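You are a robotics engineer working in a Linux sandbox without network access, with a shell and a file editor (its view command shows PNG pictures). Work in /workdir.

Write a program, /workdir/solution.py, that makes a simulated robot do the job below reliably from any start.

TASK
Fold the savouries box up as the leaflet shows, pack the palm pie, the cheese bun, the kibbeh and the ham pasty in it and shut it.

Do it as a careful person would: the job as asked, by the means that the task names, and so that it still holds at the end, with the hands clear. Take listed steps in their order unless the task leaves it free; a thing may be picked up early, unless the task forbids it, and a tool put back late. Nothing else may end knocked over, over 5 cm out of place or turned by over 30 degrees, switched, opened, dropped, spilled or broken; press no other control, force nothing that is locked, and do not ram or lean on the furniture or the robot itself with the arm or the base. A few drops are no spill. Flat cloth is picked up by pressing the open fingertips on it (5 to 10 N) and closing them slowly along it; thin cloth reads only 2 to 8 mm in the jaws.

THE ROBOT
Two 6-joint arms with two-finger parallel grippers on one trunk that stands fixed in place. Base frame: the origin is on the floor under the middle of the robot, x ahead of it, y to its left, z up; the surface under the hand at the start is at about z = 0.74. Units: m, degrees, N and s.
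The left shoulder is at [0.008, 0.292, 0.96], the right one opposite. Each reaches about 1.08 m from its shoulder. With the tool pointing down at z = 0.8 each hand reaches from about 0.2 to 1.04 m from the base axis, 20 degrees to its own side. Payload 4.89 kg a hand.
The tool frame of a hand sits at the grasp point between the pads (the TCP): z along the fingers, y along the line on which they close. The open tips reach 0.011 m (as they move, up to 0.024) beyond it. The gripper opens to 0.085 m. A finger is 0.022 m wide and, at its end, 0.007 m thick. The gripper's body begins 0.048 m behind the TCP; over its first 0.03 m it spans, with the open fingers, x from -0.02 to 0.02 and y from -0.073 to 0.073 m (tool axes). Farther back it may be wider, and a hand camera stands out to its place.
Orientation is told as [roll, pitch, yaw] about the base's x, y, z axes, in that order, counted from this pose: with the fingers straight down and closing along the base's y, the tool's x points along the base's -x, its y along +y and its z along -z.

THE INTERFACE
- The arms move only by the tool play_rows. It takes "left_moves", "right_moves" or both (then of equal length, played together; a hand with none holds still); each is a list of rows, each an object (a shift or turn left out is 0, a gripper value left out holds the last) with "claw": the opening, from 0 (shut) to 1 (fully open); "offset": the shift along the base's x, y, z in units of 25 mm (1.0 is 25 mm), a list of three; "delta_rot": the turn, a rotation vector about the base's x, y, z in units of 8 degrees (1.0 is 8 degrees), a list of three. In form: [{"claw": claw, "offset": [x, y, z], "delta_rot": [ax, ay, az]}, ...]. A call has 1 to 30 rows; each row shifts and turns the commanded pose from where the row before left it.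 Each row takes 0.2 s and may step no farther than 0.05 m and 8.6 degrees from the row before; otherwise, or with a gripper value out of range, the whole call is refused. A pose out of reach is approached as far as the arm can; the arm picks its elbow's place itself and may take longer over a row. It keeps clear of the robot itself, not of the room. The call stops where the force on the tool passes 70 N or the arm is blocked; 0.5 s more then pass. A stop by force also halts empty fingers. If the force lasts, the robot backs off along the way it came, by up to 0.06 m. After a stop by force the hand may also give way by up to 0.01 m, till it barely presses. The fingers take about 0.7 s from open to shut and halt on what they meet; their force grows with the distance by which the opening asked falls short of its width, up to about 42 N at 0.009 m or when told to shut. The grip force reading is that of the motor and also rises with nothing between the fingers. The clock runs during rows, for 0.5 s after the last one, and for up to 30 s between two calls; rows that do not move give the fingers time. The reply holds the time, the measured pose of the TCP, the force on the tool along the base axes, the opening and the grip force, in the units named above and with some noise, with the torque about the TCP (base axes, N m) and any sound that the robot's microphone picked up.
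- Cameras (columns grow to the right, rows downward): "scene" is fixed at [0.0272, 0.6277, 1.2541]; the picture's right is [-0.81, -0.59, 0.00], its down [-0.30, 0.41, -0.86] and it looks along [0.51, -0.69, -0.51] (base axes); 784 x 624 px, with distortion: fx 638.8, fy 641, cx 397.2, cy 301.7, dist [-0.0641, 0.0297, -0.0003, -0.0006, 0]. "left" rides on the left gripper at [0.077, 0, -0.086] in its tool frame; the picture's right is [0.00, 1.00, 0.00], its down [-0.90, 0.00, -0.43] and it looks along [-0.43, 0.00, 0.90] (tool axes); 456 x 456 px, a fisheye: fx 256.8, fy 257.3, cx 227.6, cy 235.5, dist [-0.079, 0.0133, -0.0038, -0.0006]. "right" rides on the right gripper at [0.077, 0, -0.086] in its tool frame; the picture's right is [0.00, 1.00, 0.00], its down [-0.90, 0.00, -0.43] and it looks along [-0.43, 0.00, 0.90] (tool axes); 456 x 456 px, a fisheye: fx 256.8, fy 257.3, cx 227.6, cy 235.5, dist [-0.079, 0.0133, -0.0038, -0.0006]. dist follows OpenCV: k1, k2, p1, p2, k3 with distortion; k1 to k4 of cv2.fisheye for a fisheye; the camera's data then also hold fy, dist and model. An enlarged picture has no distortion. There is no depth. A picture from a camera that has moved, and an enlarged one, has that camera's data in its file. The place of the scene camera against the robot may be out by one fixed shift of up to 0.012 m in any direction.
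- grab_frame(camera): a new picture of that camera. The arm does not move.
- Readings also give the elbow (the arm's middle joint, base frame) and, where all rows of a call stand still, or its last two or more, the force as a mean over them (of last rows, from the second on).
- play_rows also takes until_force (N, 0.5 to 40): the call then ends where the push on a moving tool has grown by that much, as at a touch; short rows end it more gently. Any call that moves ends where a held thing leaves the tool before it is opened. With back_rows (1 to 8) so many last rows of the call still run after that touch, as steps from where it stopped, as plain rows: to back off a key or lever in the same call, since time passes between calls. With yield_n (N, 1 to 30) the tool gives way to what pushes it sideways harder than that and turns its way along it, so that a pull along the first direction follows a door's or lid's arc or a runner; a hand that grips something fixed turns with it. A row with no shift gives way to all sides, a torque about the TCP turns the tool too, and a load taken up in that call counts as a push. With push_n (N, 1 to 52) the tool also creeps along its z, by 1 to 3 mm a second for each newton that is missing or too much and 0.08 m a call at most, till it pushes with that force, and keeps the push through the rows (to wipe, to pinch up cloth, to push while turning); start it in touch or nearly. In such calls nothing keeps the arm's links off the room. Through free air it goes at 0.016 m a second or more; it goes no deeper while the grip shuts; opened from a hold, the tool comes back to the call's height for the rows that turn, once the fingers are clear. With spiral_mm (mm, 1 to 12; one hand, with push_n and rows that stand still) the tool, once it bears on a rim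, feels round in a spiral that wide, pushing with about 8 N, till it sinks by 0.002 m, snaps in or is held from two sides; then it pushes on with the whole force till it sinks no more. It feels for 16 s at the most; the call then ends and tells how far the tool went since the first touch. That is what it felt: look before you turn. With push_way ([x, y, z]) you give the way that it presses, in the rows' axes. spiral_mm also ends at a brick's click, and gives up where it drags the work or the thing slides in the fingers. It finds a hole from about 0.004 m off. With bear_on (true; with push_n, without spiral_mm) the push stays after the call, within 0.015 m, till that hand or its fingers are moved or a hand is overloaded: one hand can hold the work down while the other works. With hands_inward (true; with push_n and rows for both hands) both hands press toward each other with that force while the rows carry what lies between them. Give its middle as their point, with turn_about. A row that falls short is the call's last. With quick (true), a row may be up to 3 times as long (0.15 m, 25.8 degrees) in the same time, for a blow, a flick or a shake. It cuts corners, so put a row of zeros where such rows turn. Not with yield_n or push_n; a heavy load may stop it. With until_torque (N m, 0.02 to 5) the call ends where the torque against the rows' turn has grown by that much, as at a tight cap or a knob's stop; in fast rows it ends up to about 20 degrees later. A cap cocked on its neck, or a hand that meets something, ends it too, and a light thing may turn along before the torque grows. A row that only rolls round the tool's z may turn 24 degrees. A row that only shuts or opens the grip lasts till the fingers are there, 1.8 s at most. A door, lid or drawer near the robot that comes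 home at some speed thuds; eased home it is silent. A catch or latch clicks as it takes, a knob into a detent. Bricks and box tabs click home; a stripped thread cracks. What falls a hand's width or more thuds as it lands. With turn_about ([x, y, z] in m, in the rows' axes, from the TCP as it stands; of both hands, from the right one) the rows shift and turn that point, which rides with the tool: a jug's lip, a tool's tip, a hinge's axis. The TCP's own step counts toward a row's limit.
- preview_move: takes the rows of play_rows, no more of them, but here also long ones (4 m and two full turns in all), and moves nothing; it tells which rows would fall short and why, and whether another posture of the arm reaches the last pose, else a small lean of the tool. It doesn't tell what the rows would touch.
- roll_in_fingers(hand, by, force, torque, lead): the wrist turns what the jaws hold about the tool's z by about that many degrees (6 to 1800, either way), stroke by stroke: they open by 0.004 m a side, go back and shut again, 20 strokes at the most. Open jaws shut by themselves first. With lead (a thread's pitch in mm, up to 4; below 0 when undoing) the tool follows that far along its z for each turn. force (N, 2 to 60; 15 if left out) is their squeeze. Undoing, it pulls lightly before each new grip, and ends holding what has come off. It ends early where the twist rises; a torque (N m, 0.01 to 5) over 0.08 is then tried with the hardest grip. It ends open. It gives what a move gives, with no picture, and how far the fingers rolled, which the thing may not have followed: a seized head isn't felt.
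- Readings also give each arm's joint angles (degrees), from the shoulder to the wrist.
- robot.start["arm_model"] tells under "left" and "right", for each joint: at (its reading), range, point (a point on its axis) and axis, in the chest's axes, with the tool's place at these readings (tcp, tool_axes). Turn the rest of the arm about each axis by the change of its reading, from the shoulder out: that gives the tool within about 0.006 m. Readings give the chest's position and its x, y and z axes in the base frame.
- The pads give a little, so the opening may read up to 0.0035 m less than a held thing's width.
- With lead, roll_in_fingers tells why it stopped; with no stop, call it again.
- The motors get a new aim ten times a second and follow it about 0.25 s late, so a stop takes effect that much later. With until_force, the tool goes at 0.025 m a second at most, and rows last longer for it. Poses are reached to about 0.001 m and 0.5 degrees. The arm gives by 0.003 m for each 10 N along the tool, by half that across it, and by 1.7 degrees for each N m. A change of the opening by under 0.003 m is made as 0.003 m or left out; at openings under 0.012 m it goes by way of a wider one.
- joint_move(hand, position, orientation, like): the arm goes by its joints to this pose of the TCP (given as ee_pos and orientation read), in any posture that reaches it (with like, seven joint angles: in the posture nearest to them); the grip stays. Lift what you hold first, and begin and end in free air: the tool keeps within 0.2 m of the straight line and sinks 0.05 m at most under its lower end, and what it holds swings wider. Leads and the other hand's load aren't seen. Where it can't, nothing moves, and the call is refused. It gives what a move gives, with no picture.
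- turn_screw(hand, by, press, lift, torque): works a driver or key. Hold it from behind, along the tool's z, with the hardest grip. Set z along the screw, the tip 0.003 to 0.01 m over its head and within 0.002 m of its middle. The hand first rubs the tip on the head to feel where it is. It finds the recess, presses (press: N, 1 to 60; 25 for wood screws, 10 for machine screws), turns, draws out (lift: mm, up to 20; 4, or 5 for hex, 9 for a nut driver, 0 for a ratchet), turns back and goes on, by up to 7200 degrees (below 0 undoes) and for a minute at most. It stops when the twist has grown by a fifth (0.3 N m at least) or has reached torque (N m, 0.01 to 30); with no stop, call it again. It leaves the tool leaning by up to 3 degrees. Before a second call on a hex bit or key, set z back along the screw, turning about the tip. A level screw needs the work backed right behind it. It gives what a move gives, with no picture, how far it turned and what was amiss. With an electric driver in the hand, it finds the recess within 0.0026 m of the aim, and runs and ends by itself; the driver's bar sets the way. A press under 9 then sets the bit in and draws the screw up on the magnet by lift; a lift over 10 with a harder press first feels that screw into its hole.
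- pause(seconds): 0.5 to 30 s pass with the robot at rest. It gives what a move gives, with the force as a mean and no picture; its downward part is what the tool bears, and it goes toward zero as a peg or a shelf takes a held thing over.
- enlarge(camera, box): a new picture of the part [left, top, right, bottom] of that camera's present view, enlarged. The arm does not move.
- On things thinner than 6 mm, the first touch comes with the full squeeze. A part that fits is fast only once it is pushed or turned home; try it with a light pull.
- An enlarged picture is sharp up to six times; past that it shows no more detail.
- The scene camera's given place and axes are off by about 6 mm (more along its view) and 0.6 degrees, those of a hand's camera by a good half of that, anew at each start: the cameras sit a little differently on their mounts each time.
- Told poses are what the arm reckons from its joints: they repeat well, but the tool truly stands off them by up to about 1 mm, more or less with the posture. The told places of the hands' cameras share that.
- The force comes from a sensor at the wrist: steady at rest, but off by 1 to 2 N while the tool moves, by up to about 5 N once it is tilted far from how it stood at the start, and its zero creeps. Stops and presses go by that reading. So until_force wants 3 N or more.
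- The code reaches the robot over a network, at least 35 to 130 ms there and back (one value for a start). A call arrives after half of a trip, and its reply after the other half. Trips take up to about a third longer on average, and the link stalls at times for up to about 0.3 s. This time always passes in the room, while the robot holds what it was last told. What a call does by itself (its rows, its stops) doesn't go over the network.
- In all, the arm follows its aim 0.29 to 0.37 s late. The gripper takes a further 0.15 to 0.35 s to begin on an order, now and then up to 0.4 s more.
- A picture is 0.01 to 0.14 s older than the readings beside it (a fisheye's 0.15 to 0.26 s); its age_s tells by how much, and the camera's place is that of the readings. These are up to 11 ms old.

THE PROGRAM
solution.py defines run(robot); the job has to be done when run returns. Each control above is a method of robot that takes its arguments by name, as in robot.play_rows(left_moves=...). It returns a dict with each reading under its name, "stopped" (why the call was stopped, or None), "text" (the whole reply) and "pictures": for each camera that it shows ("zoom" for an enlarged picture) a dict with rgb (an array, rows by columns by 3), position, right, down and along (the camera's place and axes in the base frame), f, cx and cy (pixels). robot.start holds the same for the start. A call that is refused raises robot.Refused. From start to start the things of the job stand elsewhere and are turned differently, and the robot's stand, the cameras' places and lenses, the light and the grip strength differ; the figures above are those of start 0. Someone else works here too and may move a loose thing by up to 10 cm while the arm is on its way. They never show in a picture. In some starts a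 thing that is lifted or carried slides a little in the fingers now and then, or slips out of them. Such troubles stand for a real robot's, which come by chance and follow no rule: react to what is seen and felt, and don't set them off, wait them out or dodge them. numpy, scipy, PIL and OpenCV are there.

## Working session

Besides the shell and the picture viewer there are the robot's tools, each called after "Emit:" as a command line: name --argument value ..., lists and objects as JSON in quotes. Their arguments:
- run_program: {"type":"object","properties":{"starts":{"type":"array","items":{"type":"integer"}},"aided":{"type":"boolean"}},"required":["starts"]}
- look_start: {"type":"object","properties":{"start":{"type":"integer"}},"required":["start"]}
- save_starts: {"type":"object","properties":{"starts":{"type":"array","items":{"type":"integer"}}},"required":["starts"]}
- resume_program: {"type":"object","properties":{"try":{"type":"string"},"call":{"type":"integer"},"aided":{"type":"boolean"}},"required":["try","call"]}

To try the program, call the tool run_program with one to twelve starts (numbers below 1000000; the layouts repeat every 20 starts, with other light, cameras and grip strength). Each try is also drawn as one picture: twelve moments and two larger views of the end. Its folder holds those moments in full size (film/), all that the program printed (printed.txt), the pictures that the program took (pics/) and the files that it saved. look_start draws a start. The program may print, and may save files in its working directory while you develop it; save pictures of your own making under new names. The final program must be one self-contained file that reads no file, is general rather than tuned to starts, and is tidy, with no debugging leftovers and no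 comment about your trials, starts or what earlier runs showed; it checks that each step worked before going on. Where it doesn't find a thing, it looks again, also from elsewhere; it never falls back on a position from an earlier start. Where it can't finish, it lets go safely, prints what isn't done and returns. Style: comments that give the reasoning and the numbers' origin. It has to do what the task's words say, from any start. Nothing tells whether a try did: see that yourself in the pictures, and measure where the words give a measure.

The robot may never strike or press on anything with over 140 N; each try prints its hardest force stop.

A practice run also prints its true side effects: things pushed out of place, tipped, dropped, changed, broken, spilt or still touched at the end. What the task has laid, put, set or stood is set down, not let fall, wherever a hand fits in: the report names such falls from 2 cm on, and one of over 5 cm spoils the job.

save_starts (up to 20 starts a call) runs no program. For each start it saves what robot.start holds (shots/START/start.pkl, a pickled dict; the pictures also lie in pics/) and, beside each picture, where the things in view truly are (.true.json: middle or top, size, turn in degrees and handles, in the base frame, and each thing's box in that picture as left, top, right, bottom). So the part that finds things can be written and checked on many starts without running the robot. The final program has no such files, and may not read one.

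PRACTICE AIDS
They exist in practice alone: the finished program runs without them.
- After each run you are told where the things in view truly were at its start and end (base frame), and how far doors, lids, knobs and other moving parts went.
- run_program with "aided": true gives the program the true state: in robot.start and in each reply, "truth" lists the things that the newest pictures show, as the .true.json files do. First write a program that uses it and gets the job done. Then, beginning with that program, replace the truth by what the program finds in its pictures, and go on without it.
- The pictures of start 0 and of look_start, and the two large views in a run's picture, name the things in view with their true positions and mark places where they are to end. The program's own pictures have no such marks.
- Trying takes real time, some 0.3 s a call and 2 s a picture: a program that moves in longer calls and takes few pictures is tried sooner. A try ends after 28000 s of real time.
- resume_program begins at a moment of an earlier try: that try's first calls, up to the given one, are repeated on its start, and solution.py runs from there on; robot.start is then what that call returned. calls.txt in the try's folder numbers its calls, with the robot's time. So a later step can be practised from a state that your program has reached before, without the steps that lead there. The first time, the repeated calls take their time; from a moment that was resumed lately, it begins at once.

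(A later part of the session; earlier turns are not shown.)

```bash
cd /workdir && ls && wc -l src/*
```

```text
__pycache__
dev
dv.py
lg
lk
mk.sh
my
pics
runs
shots
sm
solution.py
src
src_053
start0
   42 src/a_head.py
  117 src/b_box.py
  365 src/c_vision.py
  171 src/d_arms.py
  306 src/e_paths.py
  144 src/f_plan.py
  607 src/g_job.py
  162 src/z_trace.py
 1914 total
```

```bash
cd /workdir && cat src/a_head.py src/b_box.py
```

```text
"""Fold the savouries box, pack the four savouries in it and shut it.

Lengths are in mm, angles in degrees and forces in N. Work on the box is given in the box frame:
its origin is on the table under the middle of the base, +y points to the lid and +z up.
"""
import re
from contextlib import suppress
from dataclasses import dataclass, field, replace
from itertools import permutations

import cv2
import numpy as np
from scipy.ndimage import maximum_filter1d
from scipy.spatial import ConvexHull
from scipy.spatial.transform import Rotation

X, Y, Z = np.eye(3)
TABLE = 740.0  # height of the table top, from the task
HANDS = ('left', 'right')


class Trouble(Exception):
    """A step did not go as it should."""


def vec(*values):
    return np.array(values, float)


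def cs(angle):
    return np.cos(np.radians(angle)), np.sin(np.radians(angle))


def turn(axis, angle):
    """Matrix of a turn about a unit axis."""
    return Rotation.from_rotvec(axis * np.radians(angle)).as_matrix()


def wrap(angle):
    return (angle + 180) % 360 - 180


# ----------------------------------------------------------------------------------------------
# The box: stiff panels joined by creases. Sizes are measured on pictures of the flat blank.
# ----------------------------------------------------------------------------------------------

CARD = 3.0  # thickness; the creases bend about the middle of it
HALF = 81.6  # from the middle of the base to the crease of each wall
WALL = 53.4  # from that crease to the top of a wall
EAR = 78.4  # y of the creases between the sides and their ears
LID_HALF, LID_START, LID_END = 77.0, 134.8, 288.0


@dataclass
class Panel:
    parent: str
    crease: np.ndarray  # a point on its crease
    out: np.ndarray  # the way it points from there when flat
    outline: np.ndarray


def make_panels():
    def panel(parent, crease, out, outline):
        return Panel(parent, vec(*crease, CARD / 2), out, np.array(outline, float))

    def both(half):
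        return half + [(-x, y) for x, y in reversed(half)]

    tab = [(28, -193.5), (28, -196.3), (61.5, -196.3), (61.5, -193.5)]
    panels = {
        'base': panel('', (0, 0), Y, both([(HALF, -HALF), (HALF, HALF)])),
        'front wall': panel('base', (0, -HALF), -Y, both([(83, -134.6), (83, -HALF)])),
        'wall top': panel('front wall', (0, -134.6), -Y, both([(79.3, -141.5), (79.3, -134.6)])),
        'inner wall': panel('wall top', (0, -141.5), -Y, both(tab + [(76.5, -193.5), (79.3, -141.5)])),
        'back wall': panel('base', (0, HALF), Y, both([(83, HALF), (83, LID_START)])),
        'lid': panel('back wall', (0, LID_START), Y, both([(78.5, LID_START), (78.5, LID_END)])),
        'flap': panel('lid', (0, LID_END), Y, both([(73, LID_END), (61.3, 333.4)])),
    }
    side = [(HALF, -EAR), (135, -EAR), (135, EAR), (HALF, EAR)]
    ear = [(85, EAR), (133.3, EAR), (133.3, 118), (123, 138.7), (85, 138.7)]
    wing = [(77, 140), (94, 146.6), (110.7, 166.5), (123, 190.3), (123, 263.3), (77, 282)]
    for sx in (-1, 1):
        panels['side', sx] = panel('base', (HALF * sx, 0), X * sx, side * vec(sx, 1))
        panels['wing', sx] = panel('lid', (LID_HALF * sx, 0), X * sx, wing * vec(sx, 1))
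        for sy in (-1, 1):
            panels['ear', sx, sy] = panel(('side', sx), (0, EAR * sy), Y * sy, ear * vec(sx, sy))
    return panels


PANELS = make_panels()


def rim(outline, pitch):
    """Evenly spread points along a polygon, with the outward normal at each (both in 3-D)."""
    following = np.roll(outline, -1, 0)
    sense = np.sign(np.sum(outline[:, 0] * following[:, 1] - outline[:, 1] * following[:, 0]))
    points, normals = [], []
    for a, b in zip(outline, following):
        length = np.linalg.norm(b - a)
        count = max(1, round(length / pitch))
        points += [vec(*(a + (b - a) * (i + 0.5) / count), 0) for i in range(count)]
        normals += [vec(b[1] - a[1], a[0] - b[0], 0) * sense / length] * count
    return np.array(points), np.array(normals)


RIMS = {name: rim(panel.outline, 5) for name, panel in PANELS.items()}


@dataclass
class Box:
    """Where the box stands and how far each crease is bent (0 is flat)."""
    x: float
    y: float
    yaw: float
    bend: dict = field(default_factory=dict)

    @property
    def axes(self):
        return turn(Z, self.yaw)

    @property
    def origin(self):
        return vec(self.x, self.y, TABLE)

    def to_world(self, points):
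        return self.origin + points @ self.axes.T

    def to_box(self, points):
        return (points - self.origin) @ self.axes

    def bent(self, bends):
        return replace(self, bend={**self.bend, **bends})

    def frames(self):
        """For each panel, the turn and shift that take its flat shape to where it is now."""
        frames = {'': (self.axes, self.origin)}
        for name, panel in PANELS.items():
            axes, shift = frames[panel.parent]
            # The two creases of the wall top are too close to be told apart: they share one value.
            angle = self.bend.get('wall top' if name == 'inner wall' else name)
            if angle:
                fold = turn(np.cross(panel.out, Z), angle)
                axes, shift = axes @ fold, shift + axes @ (panel.crease - fold @ panel.crease)
            frames[name] = axes, shift
        return frames

    def rims(self, names):
        """Points round both faces of these panels, and for each a point 1 mm further round."""
        frames = self.frames()
        return np.hstack([np.stack([RIMS[name][0] + Z * z, RIMS[name][0] + Z * z + np.cross(Z, RIMS[name][1])])
                          @ frames[name][0].T + frames[name][1] for name in names for z in (0, CARD)])

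    def faces(self):
        """Both faces of every panel, as rings of points close enough to follow a lens's curve."""
        frames = self.frames()
        return [(RIMS[name][0] + Z * z) @ frames[name][0].T + frames[name][1]
                for name in PANELS for z in (0, CARD)]
```

```bash
cd /workdir && cat src/c_vision.py
```

```text
# ----------------------------------------------------------------------------------------------
# Seeing: the white card is told from the teal table by colour, and the model is laid on its edges.
# ----------------------------------------------------------------------------------------------

TEAL_STEP = 0.48  # log of (green + blue) / red is this much higher on the table than on the card
MOUNT_ERROR = {'scene': (6, 0.6), 'left': (4, 0.4), 'right': (4, 0.4)}  # from the task


class View:
    """A picture, its camera, and the correction of that camera's mount (shift and turn)."""

    def __init__(self, camera, picture, mount):
        self.camera, self.picture, self.mount = camera, picture, mount
        self.place = np.array(picture['position']) * 1000
        self.axes = np.stack([picture[k] for k in ('right', 'down', 'along')], 1)
        self.rgb = np.asarray(picture['rgb'], np.float32)
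        red, cyan = self.rgb[..., 0] + 10, self.rgb[..., 1:].mean(2) + 10
        ratio, light = np.log(cyan / red), self.rgb.mean(2)
        # The table fills much of any picture, so it gives the colour cast and the exposure.
        table = (ratio > 0.15) & (light > 50)
        if table.sum() < 500:
            table = light > 50
        level = np.percentile(ratio[table], 70)
        self.light = light / np.median(light[table])  # table 1, card 1.6, the hands under 0.5
        self.teal = (ratio - level) / TEAL_STEP + 1  # table 1, card 0, food and floor below
        blue = cv2.blur(np.log((self.rgb[..., 2] + 10) / (self.rgb[..., 1] + 10)), (3, 3))
        self.blue = blue - np.median(blue[table & (self.teal > 0.8)])  # the arms' caps are at 0.2
        self.bare = (self.teal > 0.68) & (self.light > 0.5) & (abs(self.blue) < 0.1)
        self.card = (abs(self.teal) < 0.45) & (self.light > 0.7)
        # Linear in the pixel values, and zero on card in any shade: blur leaves its edges in place.
        self.tint = cyan - red * np.exp(level - TEAL_STEP)
        # Change of shade and of colour from pixel to pixel, by columns and by rows, off the hands.
        shades = cv2.GaussianBlur(np.float32(np.dstack([np.log(self.light + 0.1), ratio])), (0, 0), 0.8)
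        off_hands = cv2.dilate(cv2.morphologyEx(np.uint8(self.light < 0.45), cv2.MORPH_OPEN, np.ones((5, 5))), np.ones((9, 9))) == 0
        self.slopes = np.dstack(np.gradient(shades, axis=(1, 0))) * off_hands[..., None]

    def project(self, points, mount=None):
        """Pixels of world points; those behind the lens or beyond its field fall off the picture."""
        mount = self.mount if mount is None else mount
        tilt = Rotation.from_rotvec(np.radians(mount[3:])).as_matrix()
        x, y, z = np.moveaxis(((points - self.place) @ self.axes - mount[:3]) @ tilt, -1, 0)
        k, off = self.picture['dist'], np.hypot(x, y) + 1e-9
        angle = np.minimum(np.arctan2(off, z), 1.2)
        if self.picture['model'] == 'fisheye':
            scale = angle * np.polyval([*k[3::-1], 1], angle ** 2) / off
            u, v = x * scale, y * scale
        else:
            u, v = x / off * np.tan(angle), y / off * np.tan(angle)
            r2 = np.minimum(u * u + v * v, 1.5)
            scale = np.polyval([k[4], k[1], k[0], 1], r2)
            u, v = (u * scale + 2 * k[2] * u * v + k[3] * (r2 + 2 * u * u),
                    v * scale + 2 * k[3] * u * v + k[2] * (r2 + 2 * v * v))
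        p = self.picture
        return np.stack([p['f'] * u + p['cx'], p['fy'] * v + p['cy']], -1)

    def at(self, image, pixels):
        pixels = np.asarray(pixels, np.float32)
        return cv2.remap(image.astype(np.float32), pixels[..., 0], pixels[..., 1], cv2.INTER_LINEAR)

    def cover(self, rings):
        """Mask of the pixels covered by flat polygons."""
        mask = np.zeros(self.light.shape, np.uint8)
        pixels = np.int32(np.round(self.project(np.vstack(rings)) * 8))
        for ring in np.split(pixels, np.cumsum([len(r) for r in rings])[:-1]):
            cv2.fillPoly(mask, [ring], 1, shift=3)
        return mask


def find_edges(view, box, reach):
    """Pair points on the model's silhouette with card-to-table edges up to `reach` pixels off.

    Gives the points (panel numbers and flat coordinates), the edges' pixels and their normals.
    """
    frames, found = box.frames(), []
    for number, name in enumerate(PANELS):
        axes, shift = frames[name]
        points, normals = RIMS[name]
        eye = (view.place - shift) @ axes
        for z, face in ((0, -Z), (CARD, Z)):
            # An edge is on a panel's silhouette if just one of the two faces it joins is seen.
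            sight = eye - points - Z * z
            keep = (sight @ face > 0) != (np.sum(sight * normals, 1) > 0)
            flat, normal = points[keep] + Z * z, normals[keep]
            near = np.stack([flat, flat + np.cross(Z, normal), flat + normal + face], 1)
            found.append((np.full(len(flat), number), flat, near @ axes.T + shift))
    numbers, flat, near = map(np.concatenate, zip(*found))
    pixel, along, outward = np.moveaxis(view.project(near), 1, 0)
    normal = (along - pixel)[:, ::-1] * (1, -1)
    normal *= np.sign(np.sum(normal * (outward - pixel), 1))[:, None]
    normal /= np.linalg.norm(normal, axis=1, keepdims=True) + 1e-9

    def profile(image, steps):
        return view.at(image, pixel[:, None] + normal[:, None] * steps[:, None])

    clear = profile(view.cover(box.faces()), vec(2, 3, 4.5)).max(1) < 0.5
    steps = np.arange(-reach - 3, reach + 3.1, 0.5)
    tint, teal, light = (profile(image, steps) for image in (view.tint, view.teal, view.light))
    inside, outside = slice(0, -12), slice(12, None)  # three pixels to either side of each place
    is_edge = ((teal[:, outside] > 0.65) & (teal[:, outside] - teal[:, inside] > 0.4)
               & (teal[:, inside] > -0.5) & (np.minimum(light[:, inside], light[:, outside]) > 0.5))
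    rise = (tint[:, 8:-4] - tint[:, 4:-8]) * is_edge * (1 - 0.3 * abs(steps[6:-6]) / reach)
    best = rise.argmax(1)
    window = np.take_along_axis(tint, best[:, None] + np.arange(13), 1)
    low, high = window[:, :2].mean(1), window[:, -2:].mean(1)
    share = np.clip((window - low[:, None]) / np.maximum(high - low, 1)[:, None], 0, 1)
    offset = steps[best + 6] + (0.5 - share).sum(1) * 0.5
    good = clear & (rise.max(1) > 8) & (best > 0) & (best < rise.shape[1] - 1)
    return numbers[good], flat[good], (pixel + normal * offset[:, None])[good], normal[good]


@dataclass
class Fit:
    box: Box
    edges: int  # how many edge points agree with it
    doubt: dict  # standard error of 'x', 'y', 'yaw' and of each crease that was left free


def fit_box(box, views, loose=(), slack=3, calibrate=False, reaches=(10, 5, 3, 2)):
    """Move the model, and bend its `loose` creases, till its silhouette lies on the edges seen.

    With `calibrate` the cameras' mounts are corrected along with it: a blank of known size, seen
    with the hand turned several ways, fixes all six errors of a mount.
    """
    mounts = {view.camera: view.mount for view in views} if calibrate else {}
    names = ['x', 'y', 'yaw', *loose]
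    start = vec(box.x, box.y, box.yaw, *(box.bend.get(n, 0) for n in loose), *np.zeros(6 * len(mounts)))
    spread = vec(30, 30, 10, *[slack] * len(loose), *np.repeat([MOUNT_ERROR[c] for c in mounts], 3))
    values = vec(*start[:len(names)], *np.ravel(list(mounts.values())))

    def unpack(v):
        return (Box(*v[:3], {**box.bend, **dict(zip(loose, v[3:]))}),
                dict(zip(mounts, v[len(names):].reshape(-1, 6))))

    def misses(v, edges):
        model, trial = unpack(v)
        frames = model.frames()
        axes, shifts = (np.array([frames[name][i] for name in PANELS]) for i in (0, 1))
        return np.concatenate([
            np.sum(normal * (view.project(np.einsum('nij,nj->ni', axes[n], flat) + shifts[n],
                                          trial.get(view.camera)) - pixel), 1)
            for view, (n, flat, pixel, normal) in zip(views, edges)])

    for reach in reaches:
        edges = [find_edges(view, unpack(values)[0], reach) for view in views]
        miss = misses(values, edges)
        slopes = np.stack([misses(values + step, edges) - miss for step in np.eye(len(values)) * 0.01], 1) * 100
        change = np.zeros(len(values))
        for _ in range(6):
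            # Wrong pairs fade out. Neighbours share their errors, so each counts as 1.5 px.
            weight = 1 / (1 + ((miss + slopes @ change) / (reach / 3)) ** 2) ** 2 / 1.5 ** 2
            normal = slopes.T * weight @ slopes + np.diag(spread ** -2.0)
            change = -np.linalg.solve(normal, slopes.T @ (weight * miss) + (values - start) / spread ** 2)
        values += change
        for camera, mount in unpack(values)[1].items():
            mounts[camera][:] = mount
    doubt = dict(zip(names, np.sqrt(np.diag(np.linalg.inv(normal)))))
    return Fit(unpack(values)[0], int(np.sum(abs(miss + slopes @ change) < 1)), doubt)


# A map of the table in cells of 4 mm, over all that the arms reach. Rows run along y.
CELL, CORNER = 4.0, vec(0, -800)
CELLS = np.stack([*np.meshgrid(np.arange(0, 1200, CELL), np.arange(-800, 1000, CELL)),
                  np.full((450, 300), TABLE)], -1)


def table_map(views):
    """For each cell, how many views show bare table there and how many something like card."""
    counts = np.zeros((2, *CELLS.shape[:2]), np.float32)
    for view in views:
        pixels = view.project(CELLS)
        counts += [view.at(mask, pixels) > 0.6 for mask in (view.bare, view.card)]
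    return counts


def match_shape(evidence, rings, yaws):
    """Where a flat shape best covers +1 on the map and has -1 round it: score (1 at best), x, y, yaw."""
    size = int(max(np.linalg.norm(ring[:, :2], axis=1).max() for ring in rings) / CELL) + 6
    padded = cv2.copyMakeBorder(np.float32(evidence), *[size] * 4, cv2.BORDER_CONSTANT)
    best = (-1, 0, 0, 0)
    for yaw in yaws:
        shape = np.zeros((2 * size + 1,) * 2, np.uint8)
        for ring in rings:
            corners = ring[:, :2] @ turn(Z, yaw)[:2, :2].T / CELL + size
            cv2.fillPoly(shape, [np.int32(np.round(corners))], 1)
        kernel = np.ones((9, 9), np.uint8)
        within, around = shape - cv2.erode(shape, kernel), cv2.dilate(shape, kernel) - shape
        pattern = 0.15 * shape / shape.sum() + 0.35 * within / within.sum() - 0.5 * around / around.sum()
        _, score, _, cell = cv2.minMaxLoc(cv2.matchTemplate(padded, np.float32(pattern), cv2.TM_CCORR))
        best = max(best, (score, *(CORNER + vec(*cell) * CELL), yaw))
    return best


def outline_evidence(view, rims, settled):
    """How well a picture shows each of many outlines (from Box.rims), in mm of clear edge.

    A raised panel often stands before other card or the floor. Its brown cut edge and its shade
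    still show, so any kind of edge counts, but little where the `settled` panels account for it.
    """
    explained = np.zeros(view.light.shape, np.uint8)
    dashes = np.stack([settled[0] + (settled[1] - settled[0]) * mm for mm in (-2.5, 2.5)], 1)
    cv2.polylines(explained, np.int32(np.round(view.project(dashes))), False, 1, 4)
    pixel, along = np.moveaxis(view.project(rims), 1, 0)
    length = np.linalg.norm(along - pixel, axis=-1) + 1e-9
    way = (along - pixel) / length[..., None]
    slopes = view.at(view.slopes, pixel).reshape(*length.shape, 2, 2)
    across, lengthwise = (np.linalg.norm(np.einsum('...i,...ij->...j', w, slopes), axis=-1)
                          for w in (way[..., ::-1] * (1, -1), way))
    edge = np.clip((across - lengthwise) / 0.06, 0, 1)
    evidence = edge * (1 - 0.7 * view.at(explained, pixel)) - (1 - edge) * view.at(view.bare, pixel)
    return np.sum(evidence * np.minimum(length, 1), 1) * 2.5


def sweep_creases(box, aims, views):
    """Bend creases, from the base outward, to where their panels' outlines show best.

    None stays much past the bend that was aimed at. A narrow wall is easily mistaken, so four
    guesses are kept for the next panel to decide.
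    """
    unknown, guesses = [name for name in PANELS if name in aims], [(0, box)]
    while unknown:
        name = unknown.pop(0)
        angles = np.arange(-4, aims[name] + 35, 1.5)
        riders, adrift = [name], set(unknown)
        for other, panel in PANELS.items():
            if panel.parent in adrift:
                adrift.add(other)
            elif panel.parent in riders and other not in adrift:
                riders.append(other)
        further = []
        for score, guess in guesses:
            rims = np.array([guess.bent({name: angle}).rims(riders) for angle in angles])
            settled = guess.rims([other for other in PANELS if other not in (*riders, *adrift)])
            worth = score + sum(outline_evidence(view, rims, settled) for view in views)
            # Where little is seen, the expected bend stands.
            worth -= 1.2 * np.minimum(abs(angles - box.bend.get(name, 0)), 40)
            peaks = np.flatnonzero(worth == maximum_filter1d(worth, 7))
            further += [(worth[i], guess.bent({name: angles[i]})) for i in peaks]
        guesses = sorted(further, key=lambda entry: -entry[0])[:4 if adrift else 1]
    return guesses[0][1]


def share_on_bare(box, views):
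    """The share of the model that lies where the pictures show bare table: near 0 if it is right."""
    inside = [view.bare[cv2.erode(view.cover(box.faces()), np.ones((5, 5), np.uint8)) > 0] for view in views]
    return np.concatenate(inside + [[True]]).mean()


def search_box(box, view):
    """Find the box anywhere on the table, from the shape that it hides as seen from one camera."""
    cast = [box.to_box(view.place + (ring - view.place) * (view.place[2] - TABLE) / (view.place[2] - ring[:, 2:]))
            for ring in box.faces()]
    bare, card = table_map([view])
    return Box(*match_shape(card - bare, cast, box.yaw + np.arange(-60, 61, 4))[1:], box.bend)


def oblong(half_x, half_y):
    return vec(half_x, half_y) * [(1, 1), (-1, 1), (-1, -1), (1, -1)]


class Room:
    """What limits the work: the table's edges, the tray, and the leaflet leaning on its stand."""
    TRAY = 90, 90, 36  # half sizes, and the height with the food on it
    LEAFLET = 96.5, 210, 265  # its board rises from the edge at -x and leans back 1 in 2

    def __init__(self):
        self.edges = self.tray = self.leaflet = None

    def update(self, views, box):
        """Whatever these views do not show well stays where it was last seen."""
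        taken = np.zeros(CELLS.shape[:2], np.uint8)
        for ring in box.faces():
            cv2.fillPoly(taken, [np.int32((ring[:, :2] - CORNER) / CELL)], 1)
        if self.edges is None:
            # The table is the hull of the bare patch round the box, as the hands see it from above.
            bare = np.uint8(table_map([v for v in views if v.camera in HANDS])[0] > 0)
            bare = cv2.morphologyEx(bare, cv2.MORPH_OPEN, np.ones((3, 3), np.uint8))
            labels = cv2.connectedComponents(bare | cv2.dilate(taken, np.ones((7, 7), np.uint8)))[1]
            self.edges = ConvexHull(CELLS[(labels == labels[taken > 0][0]) & (bare > 0)][:, :2]).equations
        # A cell that any view shows bare is free, whatever hides it from the others.
        bare, card = table_map(views)
        evidence = np.where(bare + taken > 0, -1, np.sign(card)) * (self.on_table(CELLS) > 0)
        score, *pose = match_shape(evidence, [oblong(*self.TRAY[:2])], range(-45, 45, 3))
        if score > 0.6:
            self.tray = Box(*pose)
        score, *pose = match_shape(evidence, [oblong(*self.LEAFLET[:2])], range(-90, 90, 2))
        if score > 0.3:  # it may reach over the table's far edge
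            self.leaflet = Box(*pose)
            if self.leaflet.to_box(box.origin)[0] > 0:
                self.leaflet.yaw += 180

    def on_table(self, points):
        """How far inside the table's edges points are."""
        return -np.max(points[..., :2] @ self.edges[:, :2].T + self.edges[:, 2], -1)

    def clearance(self, points):
        """How far points are from the tray and the leaflet."""
        x, y, z = np.moveaxis(self.tray.to_box(points), -1, 0)
        tray = np.maximum(np.maximum(abs(x), abs(y)) - self.TRAY[0], z - self.TRAY[2])
        x, y, z = np.moveaxis(self.leaflet.to_box(points), -1, 0)
        deep, wide, high = self.LEAFLET
        return np.minimum(tray, np.max([z / 2 - x - deep, x - deep, abs(y) - wide, z - high], 0))


# Typical (teal, blue) of things in the pictures. Brightness is left out: the hands cast shadows.
# The second orange is the gloss on the pie.
COLOURS = (('table', 1, 0), ('grey', 0, 0), ('orange', -1.4, -0.8), ('orange', -1.05, -0.55),
           ('yellow', -0.57, -0.39), ('brown', -1.06, -0.28))


@dataclass(frozen=True)
class Food:
    name: str
    colour: str
    length: float
    width: float
    waist: float  # the height above its foot at which it is widest
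    touch: float  # the opening at which the pads hold it
    squeeze: float  # the least that the grip then reads
    grip: float  # height of the fingertips above its foot: below its widest, or it slips out
    slot: tuple  # x, y and the way of its long axis in the box

    @property
    def round(self):
        return self.length < self.width + 5


# The slots leave 9 mm between the things, the opened fingers and the room that wings and flap take.
# The pie and the bun give 3 mm to a newton. The pasty's round side ends in a thin, low edge.
FOODS = (Food('palm pie', 'orange', 54, 53, 21, 49.3, 0.7, 6, (27, -23, 47)),
         Food('cheese bun', 'yellow', 45, 45, 14, 41.5, 0.5, 6, (25, 35, 75)),
         Food('kibbeh', 'brown', 62, 33, 14, 31.7, 1.4, 6, (-33, -32, 52)),
         Food('ham pasty', 'orange', 62, 37, 10, 35.9, 1.7, 0.8, (-32, 30, 51)))


def colour_mask(view, *colours):
    nearest = np.argmin([np.hypot(view.teal - teal, 1.5 * (view.blue - blue))
                         for _, teal, blue in COLOURS], 0)
    return np.array([name in colours for name, _, _ in COLOURS])[nearest]


def find_food(view, food, foot, room):
    """Where a thing whose foot is at this height lies, with x along its length; None if unseen."""
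    mask, level = colour_mask(view, food.colour), Z * (foot + food.waist)
    evidence = (2 * view.at(mask, view.project(CELLS + level)) - 1) * (room.on_table(CELLS) > 0)
    half = vec(food.length, food.width) / 2
    outline = np.stack(cs(np.arange(0, 360, 15)), 1) * half
    grid = np.stack([*np.mgrid[-42:43, -42:43], np.zeros((85, 85))], -1)
    within = np.sum((grid[..., :2] / (half + 7)) ** 2, -1) < 1
    for _ in range(2):
        score, *pose = match_shape(evidence, [outline], [0] if food.round else range(0, 180, 15))
        if score < 0.55:
            break
        place = Box(*pose)
        for _ in range(3):
            points = place.to_world(grid) + level
            points = points[within & (view.at(mask, view.project(points)) > 0.5)][:, :2]
            spreads, axes = np.linalg.eigh(np.cov(points.T))
            place = Box(*points.mean(0), np.degrees(np.arctan2(axes[1, 1], axes[0, 1])))
        # An ellipse is four standard deviations across. Its width tells the pasty from the pie.
        if abs(4 * np.sqrt(spreads[0]) - food.width) < 8:
            return place
        evidence[np.linalg.norm(CELLS - place.origin, axis=-1) < 30] = -1
    return None
```

```bash
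cd /workdir && cat src/d_arms.py src/f_plan.py
```

```text
# ----------------------------------------------------------------------------------------------
# Moving: waypoints for the fingertips, played as rows.
# ----------------------------------------------------------------------------------------------

OPEN = 85.0
GIVE = 0.35  # mm that an arm gives for each newton, as measured at the fingertips
WORLD = Box(0, 0, 0)  # the base frame, raised to the table top
SIDE = {'left': 1, 'right': -1}


def tip_depth(width):
    """How far the fingertips reach past the TCP: they swing on links of 57 mm as they open."""
    return np.sqrt(57.15 ** 2 - (width / 2 - 5.5) ** 2) - 32.7


def tool(camera, toward=None, lean=0):
    """Axes of a hand that points down, with its camera to one side and its wrist leaning over."""
    axes = np.stack([camera, np.cross(-Z, camera), -Z], 1)
    return turn(np.cross(Z, toward), lean) @ axes if lean else axes


@dataclass
class Way:
    """A waypoint of the TCP. What is left out stays as it was, so Way() waits for a row."""
    place: np.ndarray = None
    axes: np.ndarray = None
    width: float = None
    by: np.ndarray = None  # a shift from the waypoint before
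    above: float = None  # rise to at least this height
    rows: int = 1  # take at least so many rows (of 0.2 s)
    step: float = 45.0  # and go at most so far in one


def tip_offset(axes, width, finger):
    side = 0 if finger is None else np.sign(finger @ axes[:, 1])
    return axes @ vec(0, side * width / 2, tip_depth(width))


def tip_at(point, axes, width, finger=None, **pace):
    """Put the tip of the pad on the side `finger` at a point; with no finger, the middle of both."""
    return Way(np.array(point, float) - tip_offset(axes, width, finger), axes, width, **pace)


def arm_posture(hand, place, axes):
    """For world poses of a hand: the arm's stretch, its last joint's angle, and its wrist's points.

    From the arm model: the wrist centre is 242 up the tool. The forearm's plane passes 134 outside
    it, through the shoulder. The second wrist joint is 100 from the centre, square to the tool,
    and the first is beside it in that plane. The stretch is from the shoulder to that one.
    """
    side, up = SIDE[hand], -axes[..., 2]
    shoulder, centre = vec(60, 420 * side, 960), place + 242 * up
    x, y, _ = np.moveaxis(centre - shoulder, -1, 0)
    plane = np.arctan2(y, x) + side * np.arcsin(134 / np.maximum(np.hypot(x, y), 135))
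    across = np.stack([-np.sin(plane), np.cos(plane), 0 * plane], -1)
    link = np.cross(up, across)
    second = centre + 100 * link / np.linalg.norm(link, axis=-1, keepdims=True)
    first = second + 134 * side * across
    twist = wrap(np.degrees(np.arctan2(-axes[..., 1, 0], -axes[..., 0, 0]) - plane))
    points = [place + 170 * up, centre, (centre + second) / 2, second, (second + first) / 2, first]
    return np.linalg.norm(first - shoulder, axis=-1), twist, np.stack(points, -2)


class Arms:
    """Both arms, with the aim that each was last given and the newest readings."""

    def __init__(self, robot):
        self.robot, self.readings = robot, robot.start
        self.aims = {hand: self.pose(hand) for hand in HANDS}
        self.widths = dict.fromkeys(HANDS)
        self.loaded = None  # the hand that carries something: no waypoint opens it
        self.clicks = 0  # how many the microphone has picked up

    def settle(self, seconds=0.5):
        self.readings = self.robot.pause(seconds=seconds)

    def pose(self, hand):
        angles = Rotation.from_euler('xyz', self.readings[hand + '_orientation'], degrees=True)
        return np.array(self.readings[hand + '_ee_pos']) * 1000, angles.as_matrix() @ tool(-X)

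    def opening(self, hand):
        return self.readings[hand + '_gripper_width'] * 1000

    def squeeze(self, hand):
        return self.readings[hand + '_finger_force']

    def force(self, hand, frame):
        return np.array(self.readings[hand + '_force']) @ frame.axes

    def tip(self, hand, frame, finger=None):
        place, axes = self.pose(hand)
        return frame.to_box(place) + tip_offset(frame.axes.T @ axes, self.opening(hand), finger)

    def path(self, hand, ways, frame):
        """The aim (place, axes, width) for each row along the waypoints."""
        (place, axes), width, path = self.aims[hand], self.widths[hand], []
        for way in ways:
            goal = place.copy() if way.place is None else frame.to_world(way.place)
            if way.by is not None:
                goal += frame.axes @ way.by
            if way.above is not None:
                goal[2] = max(goal[2], TABLE + way.above)
            goal_axes = axes if way.axes is None else frame.axes @ way.axes
            if way.width is not None and hand != self.loaded:
                width = way.width
            # Of the two ways round, take the one that keeps the last joint within its range.
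            spin = wrap(np.degrees(np.angle((goal_axes[:2, 0] @ (1, 1j)) / (axes[:2, 0] @ (1, 1j)))))
            twist = arm_posture(hand, goal, goal_axes)[1] - arm_posture(hand, place, axes)[1]
            spin += 360 * round((twist - spin) / 360)
            tilt = Rotation.from_matrix((turn(Z, spin) @ axes).T @ goal_axes).as_rotvec()
            degrees = abs(spin) + np.degrees(np.linalg.norm(tilt))
            rows = int(np.ceil(max(way.rows, np.linalg.norm(goal - place) / way.step, degrees / 8.4) - 1e-6))
            for share in np.arange(1, rows + 1) / rows:
                between = turn(Z, spin * share) @ axes @ Rotation.from_rotvec(tilt * share).as_matrix()
                path.append((place + (goal - place) * share, between, width))
            place, axes = goal, goal_axes
        return path

    def play(self, paths, **options):
        """One call of play_rows."""
        moves, kept = {}, (dict(self.aims), dict(self.widths))
        for hand, path in paths.items():
            rows = moves[hand + '_moves'] = []
            for place, axes, width in path:
                before, before_axes = self.aims[hand]
                change = Rotation.from_matrix(axes @ before_axes.T).as_rotvec()
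                rows.append({'offset': list((place - before) / 25), 'delta_rot': list(np.degrees(change) / 8)})
                if width is not None and width != self.widths[hand]:
                    rows[-1]['claw'] = min(1.0, width / 85.3)
                self.aims[hand], self.widths[hand] = (place, axes), width
        try:
            self.readings = self.robot.play_rows(**moves, **options)
        except self.robot.Refused as refusal:
            self.aims, self.widths = kept
            raise Trouble(f'the robot refused a move ({refusal})') from refusal
        self.clicks += self.readings['text'].count('click')
        if self.readings['stopped'] or 'out of reach' in self.readings['text']:
            self.forget_aims()

    def forget_aims(self):
        """After a stop the robot goes on from where the hands are, not from where they were sent."""
        self.aims = {hand: self.pose(hand) for hand in HANDS}
        self.widths = dict.fromkeys(HANDS)

    def trim_aims(self):
        """A stop under load leaves an aim a few mm off. A free hand at rest shows by how much."""
        for hand in HANDS:
            (place, axes), (aim, aim_axes) = self.pose(hand), self.aims[hand]
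            off = np.linalg.norm(place - aim) > 1.5 or np.linalg.norm(axes - aim_axes) > 0.025
            if off and np.linalg.norm(self.force(hand, WORLD)) < 5:
                self.aims[hand] = place, axes

    def move(self, ways, frame):
        """Play waypoints for one hand or for both together."""
        paths = {hand: self.path(hand, ways.get(hand) or [Way()], frame) for hand in HANDS}
        length = max(map(len, paths.values()))
        paths = {hand: path + path[-1:] * (length - len(path)) for hand, path in paths.items()}
        done, restarts = 0, 0
        while done < length:
            self.play({hand: path[done:done + 30] for hand, path in paths.items()})
            text = self.readings['text']
            if 'held thing left' in text and not self.loaded and restarts < 6:
                # Card that springs off the fingers counts as that too. The caller checks the result.
                done += int(re.search(r'in row (\d+)', text).group(1)) - 1
                restarts += 1
            elif self.readings['stopped'] or 'out of reach' in text:
                raise Trouble(f"a move fell short ({self.readings['stopped'] or 'out of reach'})")
            else:
                done += 30


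# ----------------------------------------------------------------------------------------------
# Planning: where the box has to stand for the hands to reach round it and touch nothing else.
# ----------------------------------------------------------------------------------------------

def hands_for(yaw):
    """Which hand works from which end of the box: each from the end nearer to it."""
    return {FRONT: 'right', BACK: 'left'} if cs(yaw)[0] > 0 else {FRONT: 'left', BACK: 'right'}


def skew(yaw):
    """How far the box is from lying square before the robot, where the arms cross least."""
    return abs(wrap(2 * yaw)) / 2


def hand_corners(way):
    """The outermost points of a hand: fingers, knuckles, their flare, the body and the camera."""
    half, tip = way.width / 2, tip_depth(way.width)
    corners = [(x, y * side, z) for side in (-1, 1) for x, y, z in (
        (11, half + 14, tip - 3), (-11, half + 14, tip - 3), (0, half + 32, tip - 44),
        (14, 63 + 0.3 * half, -72), (-14, 63 + 0.3 * half, -72),
        (100, 15, -86), (-55, 15, -85), (40, 40, -200), (-40, 40, -200))]
    return way.place + np.array(corners) @ way.axes.T


def hand_gap(points, way):
    """How far the nearest of these points is from a hand's fingers, knuckles, body and camera."""
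    half, tip = way.width / 2, tip_depth(way.width)
    local = (points - way.place) @ way.axes
    local[:, 1] = abs(local[:, 1])
    blocks = (((-11, half, tip - 42), (11, half + 14, tip)),
              ((-14, half, tip - 60), (14, half + 32, tip - 42)),
              ((-20, 0, -100), (20, 76, -48)), ((-55, 0, -400), (100, 40, -85)))
    return min(np.maximum(low - local, local - high).max(1).min() for low, high in blocks)


def thinned(rows, cell):
    return rows[np.unique(np.round(rows / cell), axis=0, return_index=True)[1]]


def card_points(box):
    """Points round all the panels as they are bent now, in the box frame."""
    return thinned(box.to_box(np.vstack(box.faces()[::2])), 14)


def upright_points(box):
    """Points all over the card that stands up from the table, in the world."""
    points = np.vstack([ring.mean(0) + (ring - ring.mean(0)) * share
                        for ring in box.faces()[1::2] for share in (1, 0.7, 0.4, 0.1)])
    return thinned(points[points[:, 2] > TABLE + 10], 5)


def placed(points, poses):
    """Points of the box frame in the world, for each of many poses (x, y, yaw)."""
    c, s = (v[:, None] for v in cs(poses[:, 2]))
    x, y, z = points.T
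    return np.stack([poses[:, :1] + c * x - s * y, poses[:, 1:2] + s * x + c * y, TABLE + z + 0 * c], -1)


def reach(phase, hands, poses):
    """For poses of the box, the mm that the arms have to spare along the waypoints of a phase."""
    turns, spare, wrists = np.array([turn(Z, yaw) for yaw in poses[:, 2]]).reshape(-1, 1, 3, 3), [], []
    for end, ways in phase.items():
        tcp = placed(np.array([way.place for way in ways]), poses)
        stretch, twist, wrist = arm_posture(hands[end], tcp, turns @ [way.axes for way in ways])
        # The wrist meets the shoulder under 160, the arm is straight at 817, the last joint stops
        # at 175, and the arms' shelf ends about 200 ahead of the base.
        spare += [stretch - 160, (805 - stretch) / 2, (173 - abs(twist)) * 3, tcp[..., 0] - 230]
        wrists.append(wrist)
    # The robot refuses to bring the axes of the two wrists closer than about 95.
    for moving, still in permutations(wrists, 2):
        gaps = np.linalg.norm(moving[:, :, :, None] - still[:, -1:, None], axis=-1)
        spare.append(gaps.min((2, 3)) - 98)
    return np.hstack(spare).min(1)


class Needs:
    """What a step needs: room for its phases, and table under the base and the card up to a y.

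    A phase is the waypoints of the hand at each end. One hand at a time goes along them.
    """

    def __init__(self, *phases, borne_to=HALF):
        self.phases = [{end: list({tuple(np.round(way.place / 12)): way
                                   for way in ways if way.place is not None}.values())
                        for end, ways in phase.items()} for phase in phases]
        self.borne = np.array([(x, y, 0) for x in (-60, 60) for y in (-HALF, borne_to)])
        self.corners = thinned(np.vstack([hand_corners(way) for phase in self.phases
                                          for ways in phase.values() for way in ways]), 14)

    def margin(self, room, box, poses):
        """For poses (x, y, yaw) of the box, the mm to spare at the tightest spot."""
        margin = room.on_table(placed(self.borne, poses)).min(1)
        # The card may lie closer to other things than a hand may pass them.
        for points, bonus in ((card_points(box), 10), (self.corners, 0)):
            near = margin > -15
            gaps = room.clearance(placed(points, poses[near])).min(1)
            margin[near] = np.minimum(margin[near], gaps + bonus)
        for phase in self.phases:
            near = margin > -15
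            margin[near] = np.minimum(margin[near], reach(phase, hands_for(box.yaw), poses[near]))
        return margin


@dataclass
class Either:
    """What a step needs that can be done in more than one way."""
    choices: list

    def margin(self, room, box, poses):
        return np.max([needs.margin(room, box, poses) for needs in self.choices], 0)


def front_needs(camera):
    """Locking the front wall, with the front hand's camera to this side."""
    return Needs({BACK: BACK_HOLD.path(),
                  FRONT: [*inner_lever(camera).press_edge(), *raise_front_path(camera),
                          *nudge_path(-1), *nudge_path(1)]},
                 {BACK: brace_path(), FRONT: roll_path(camera)},
                 {BACK: seat_path(camera), FRONT: roll_path(camera)[-2:]})


def best_place(room, box, needs):
    """A pose that serves as many of the coming steps as any and can be slid to."""
    here = vec(box.x, box.y, box.yaw)
    square = 180 * round(box.yaw / 180)
    poses = np.array([(x, y, square + yaw) for x in range(330, 720, 10) for y in range(-150, 500, 15)
                      for yaw in range(-35, 36, 5)], float)
    margin = needs[0].margin(room, box, poses)
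    for later in needs[1:]:
        keep = margin > 18
        both = np.minimum(margin[keep], later.margin(room, box, poses[keep]))
        if both.max(initial=0) <= 18:
            break
        poses, margin = poses[keep], both
    worth = (np.minimum(margin, 32) - 0.15 * skew(poses[:, 2])
             - 0.02 * np.linalg.norm((poses - here) * (1, 1, 2), axis=1))
    points = card_points(box)
    for index in np.argsort(-worth)[:400]:
        gaps = room.clearance(placed(points, np.linspace(here, poses[index], 12))).min(1)
        if gaps.min() > min(gaps[0] - 1, 5):
            return Box(*poses[index], box.bend)
    return box
```

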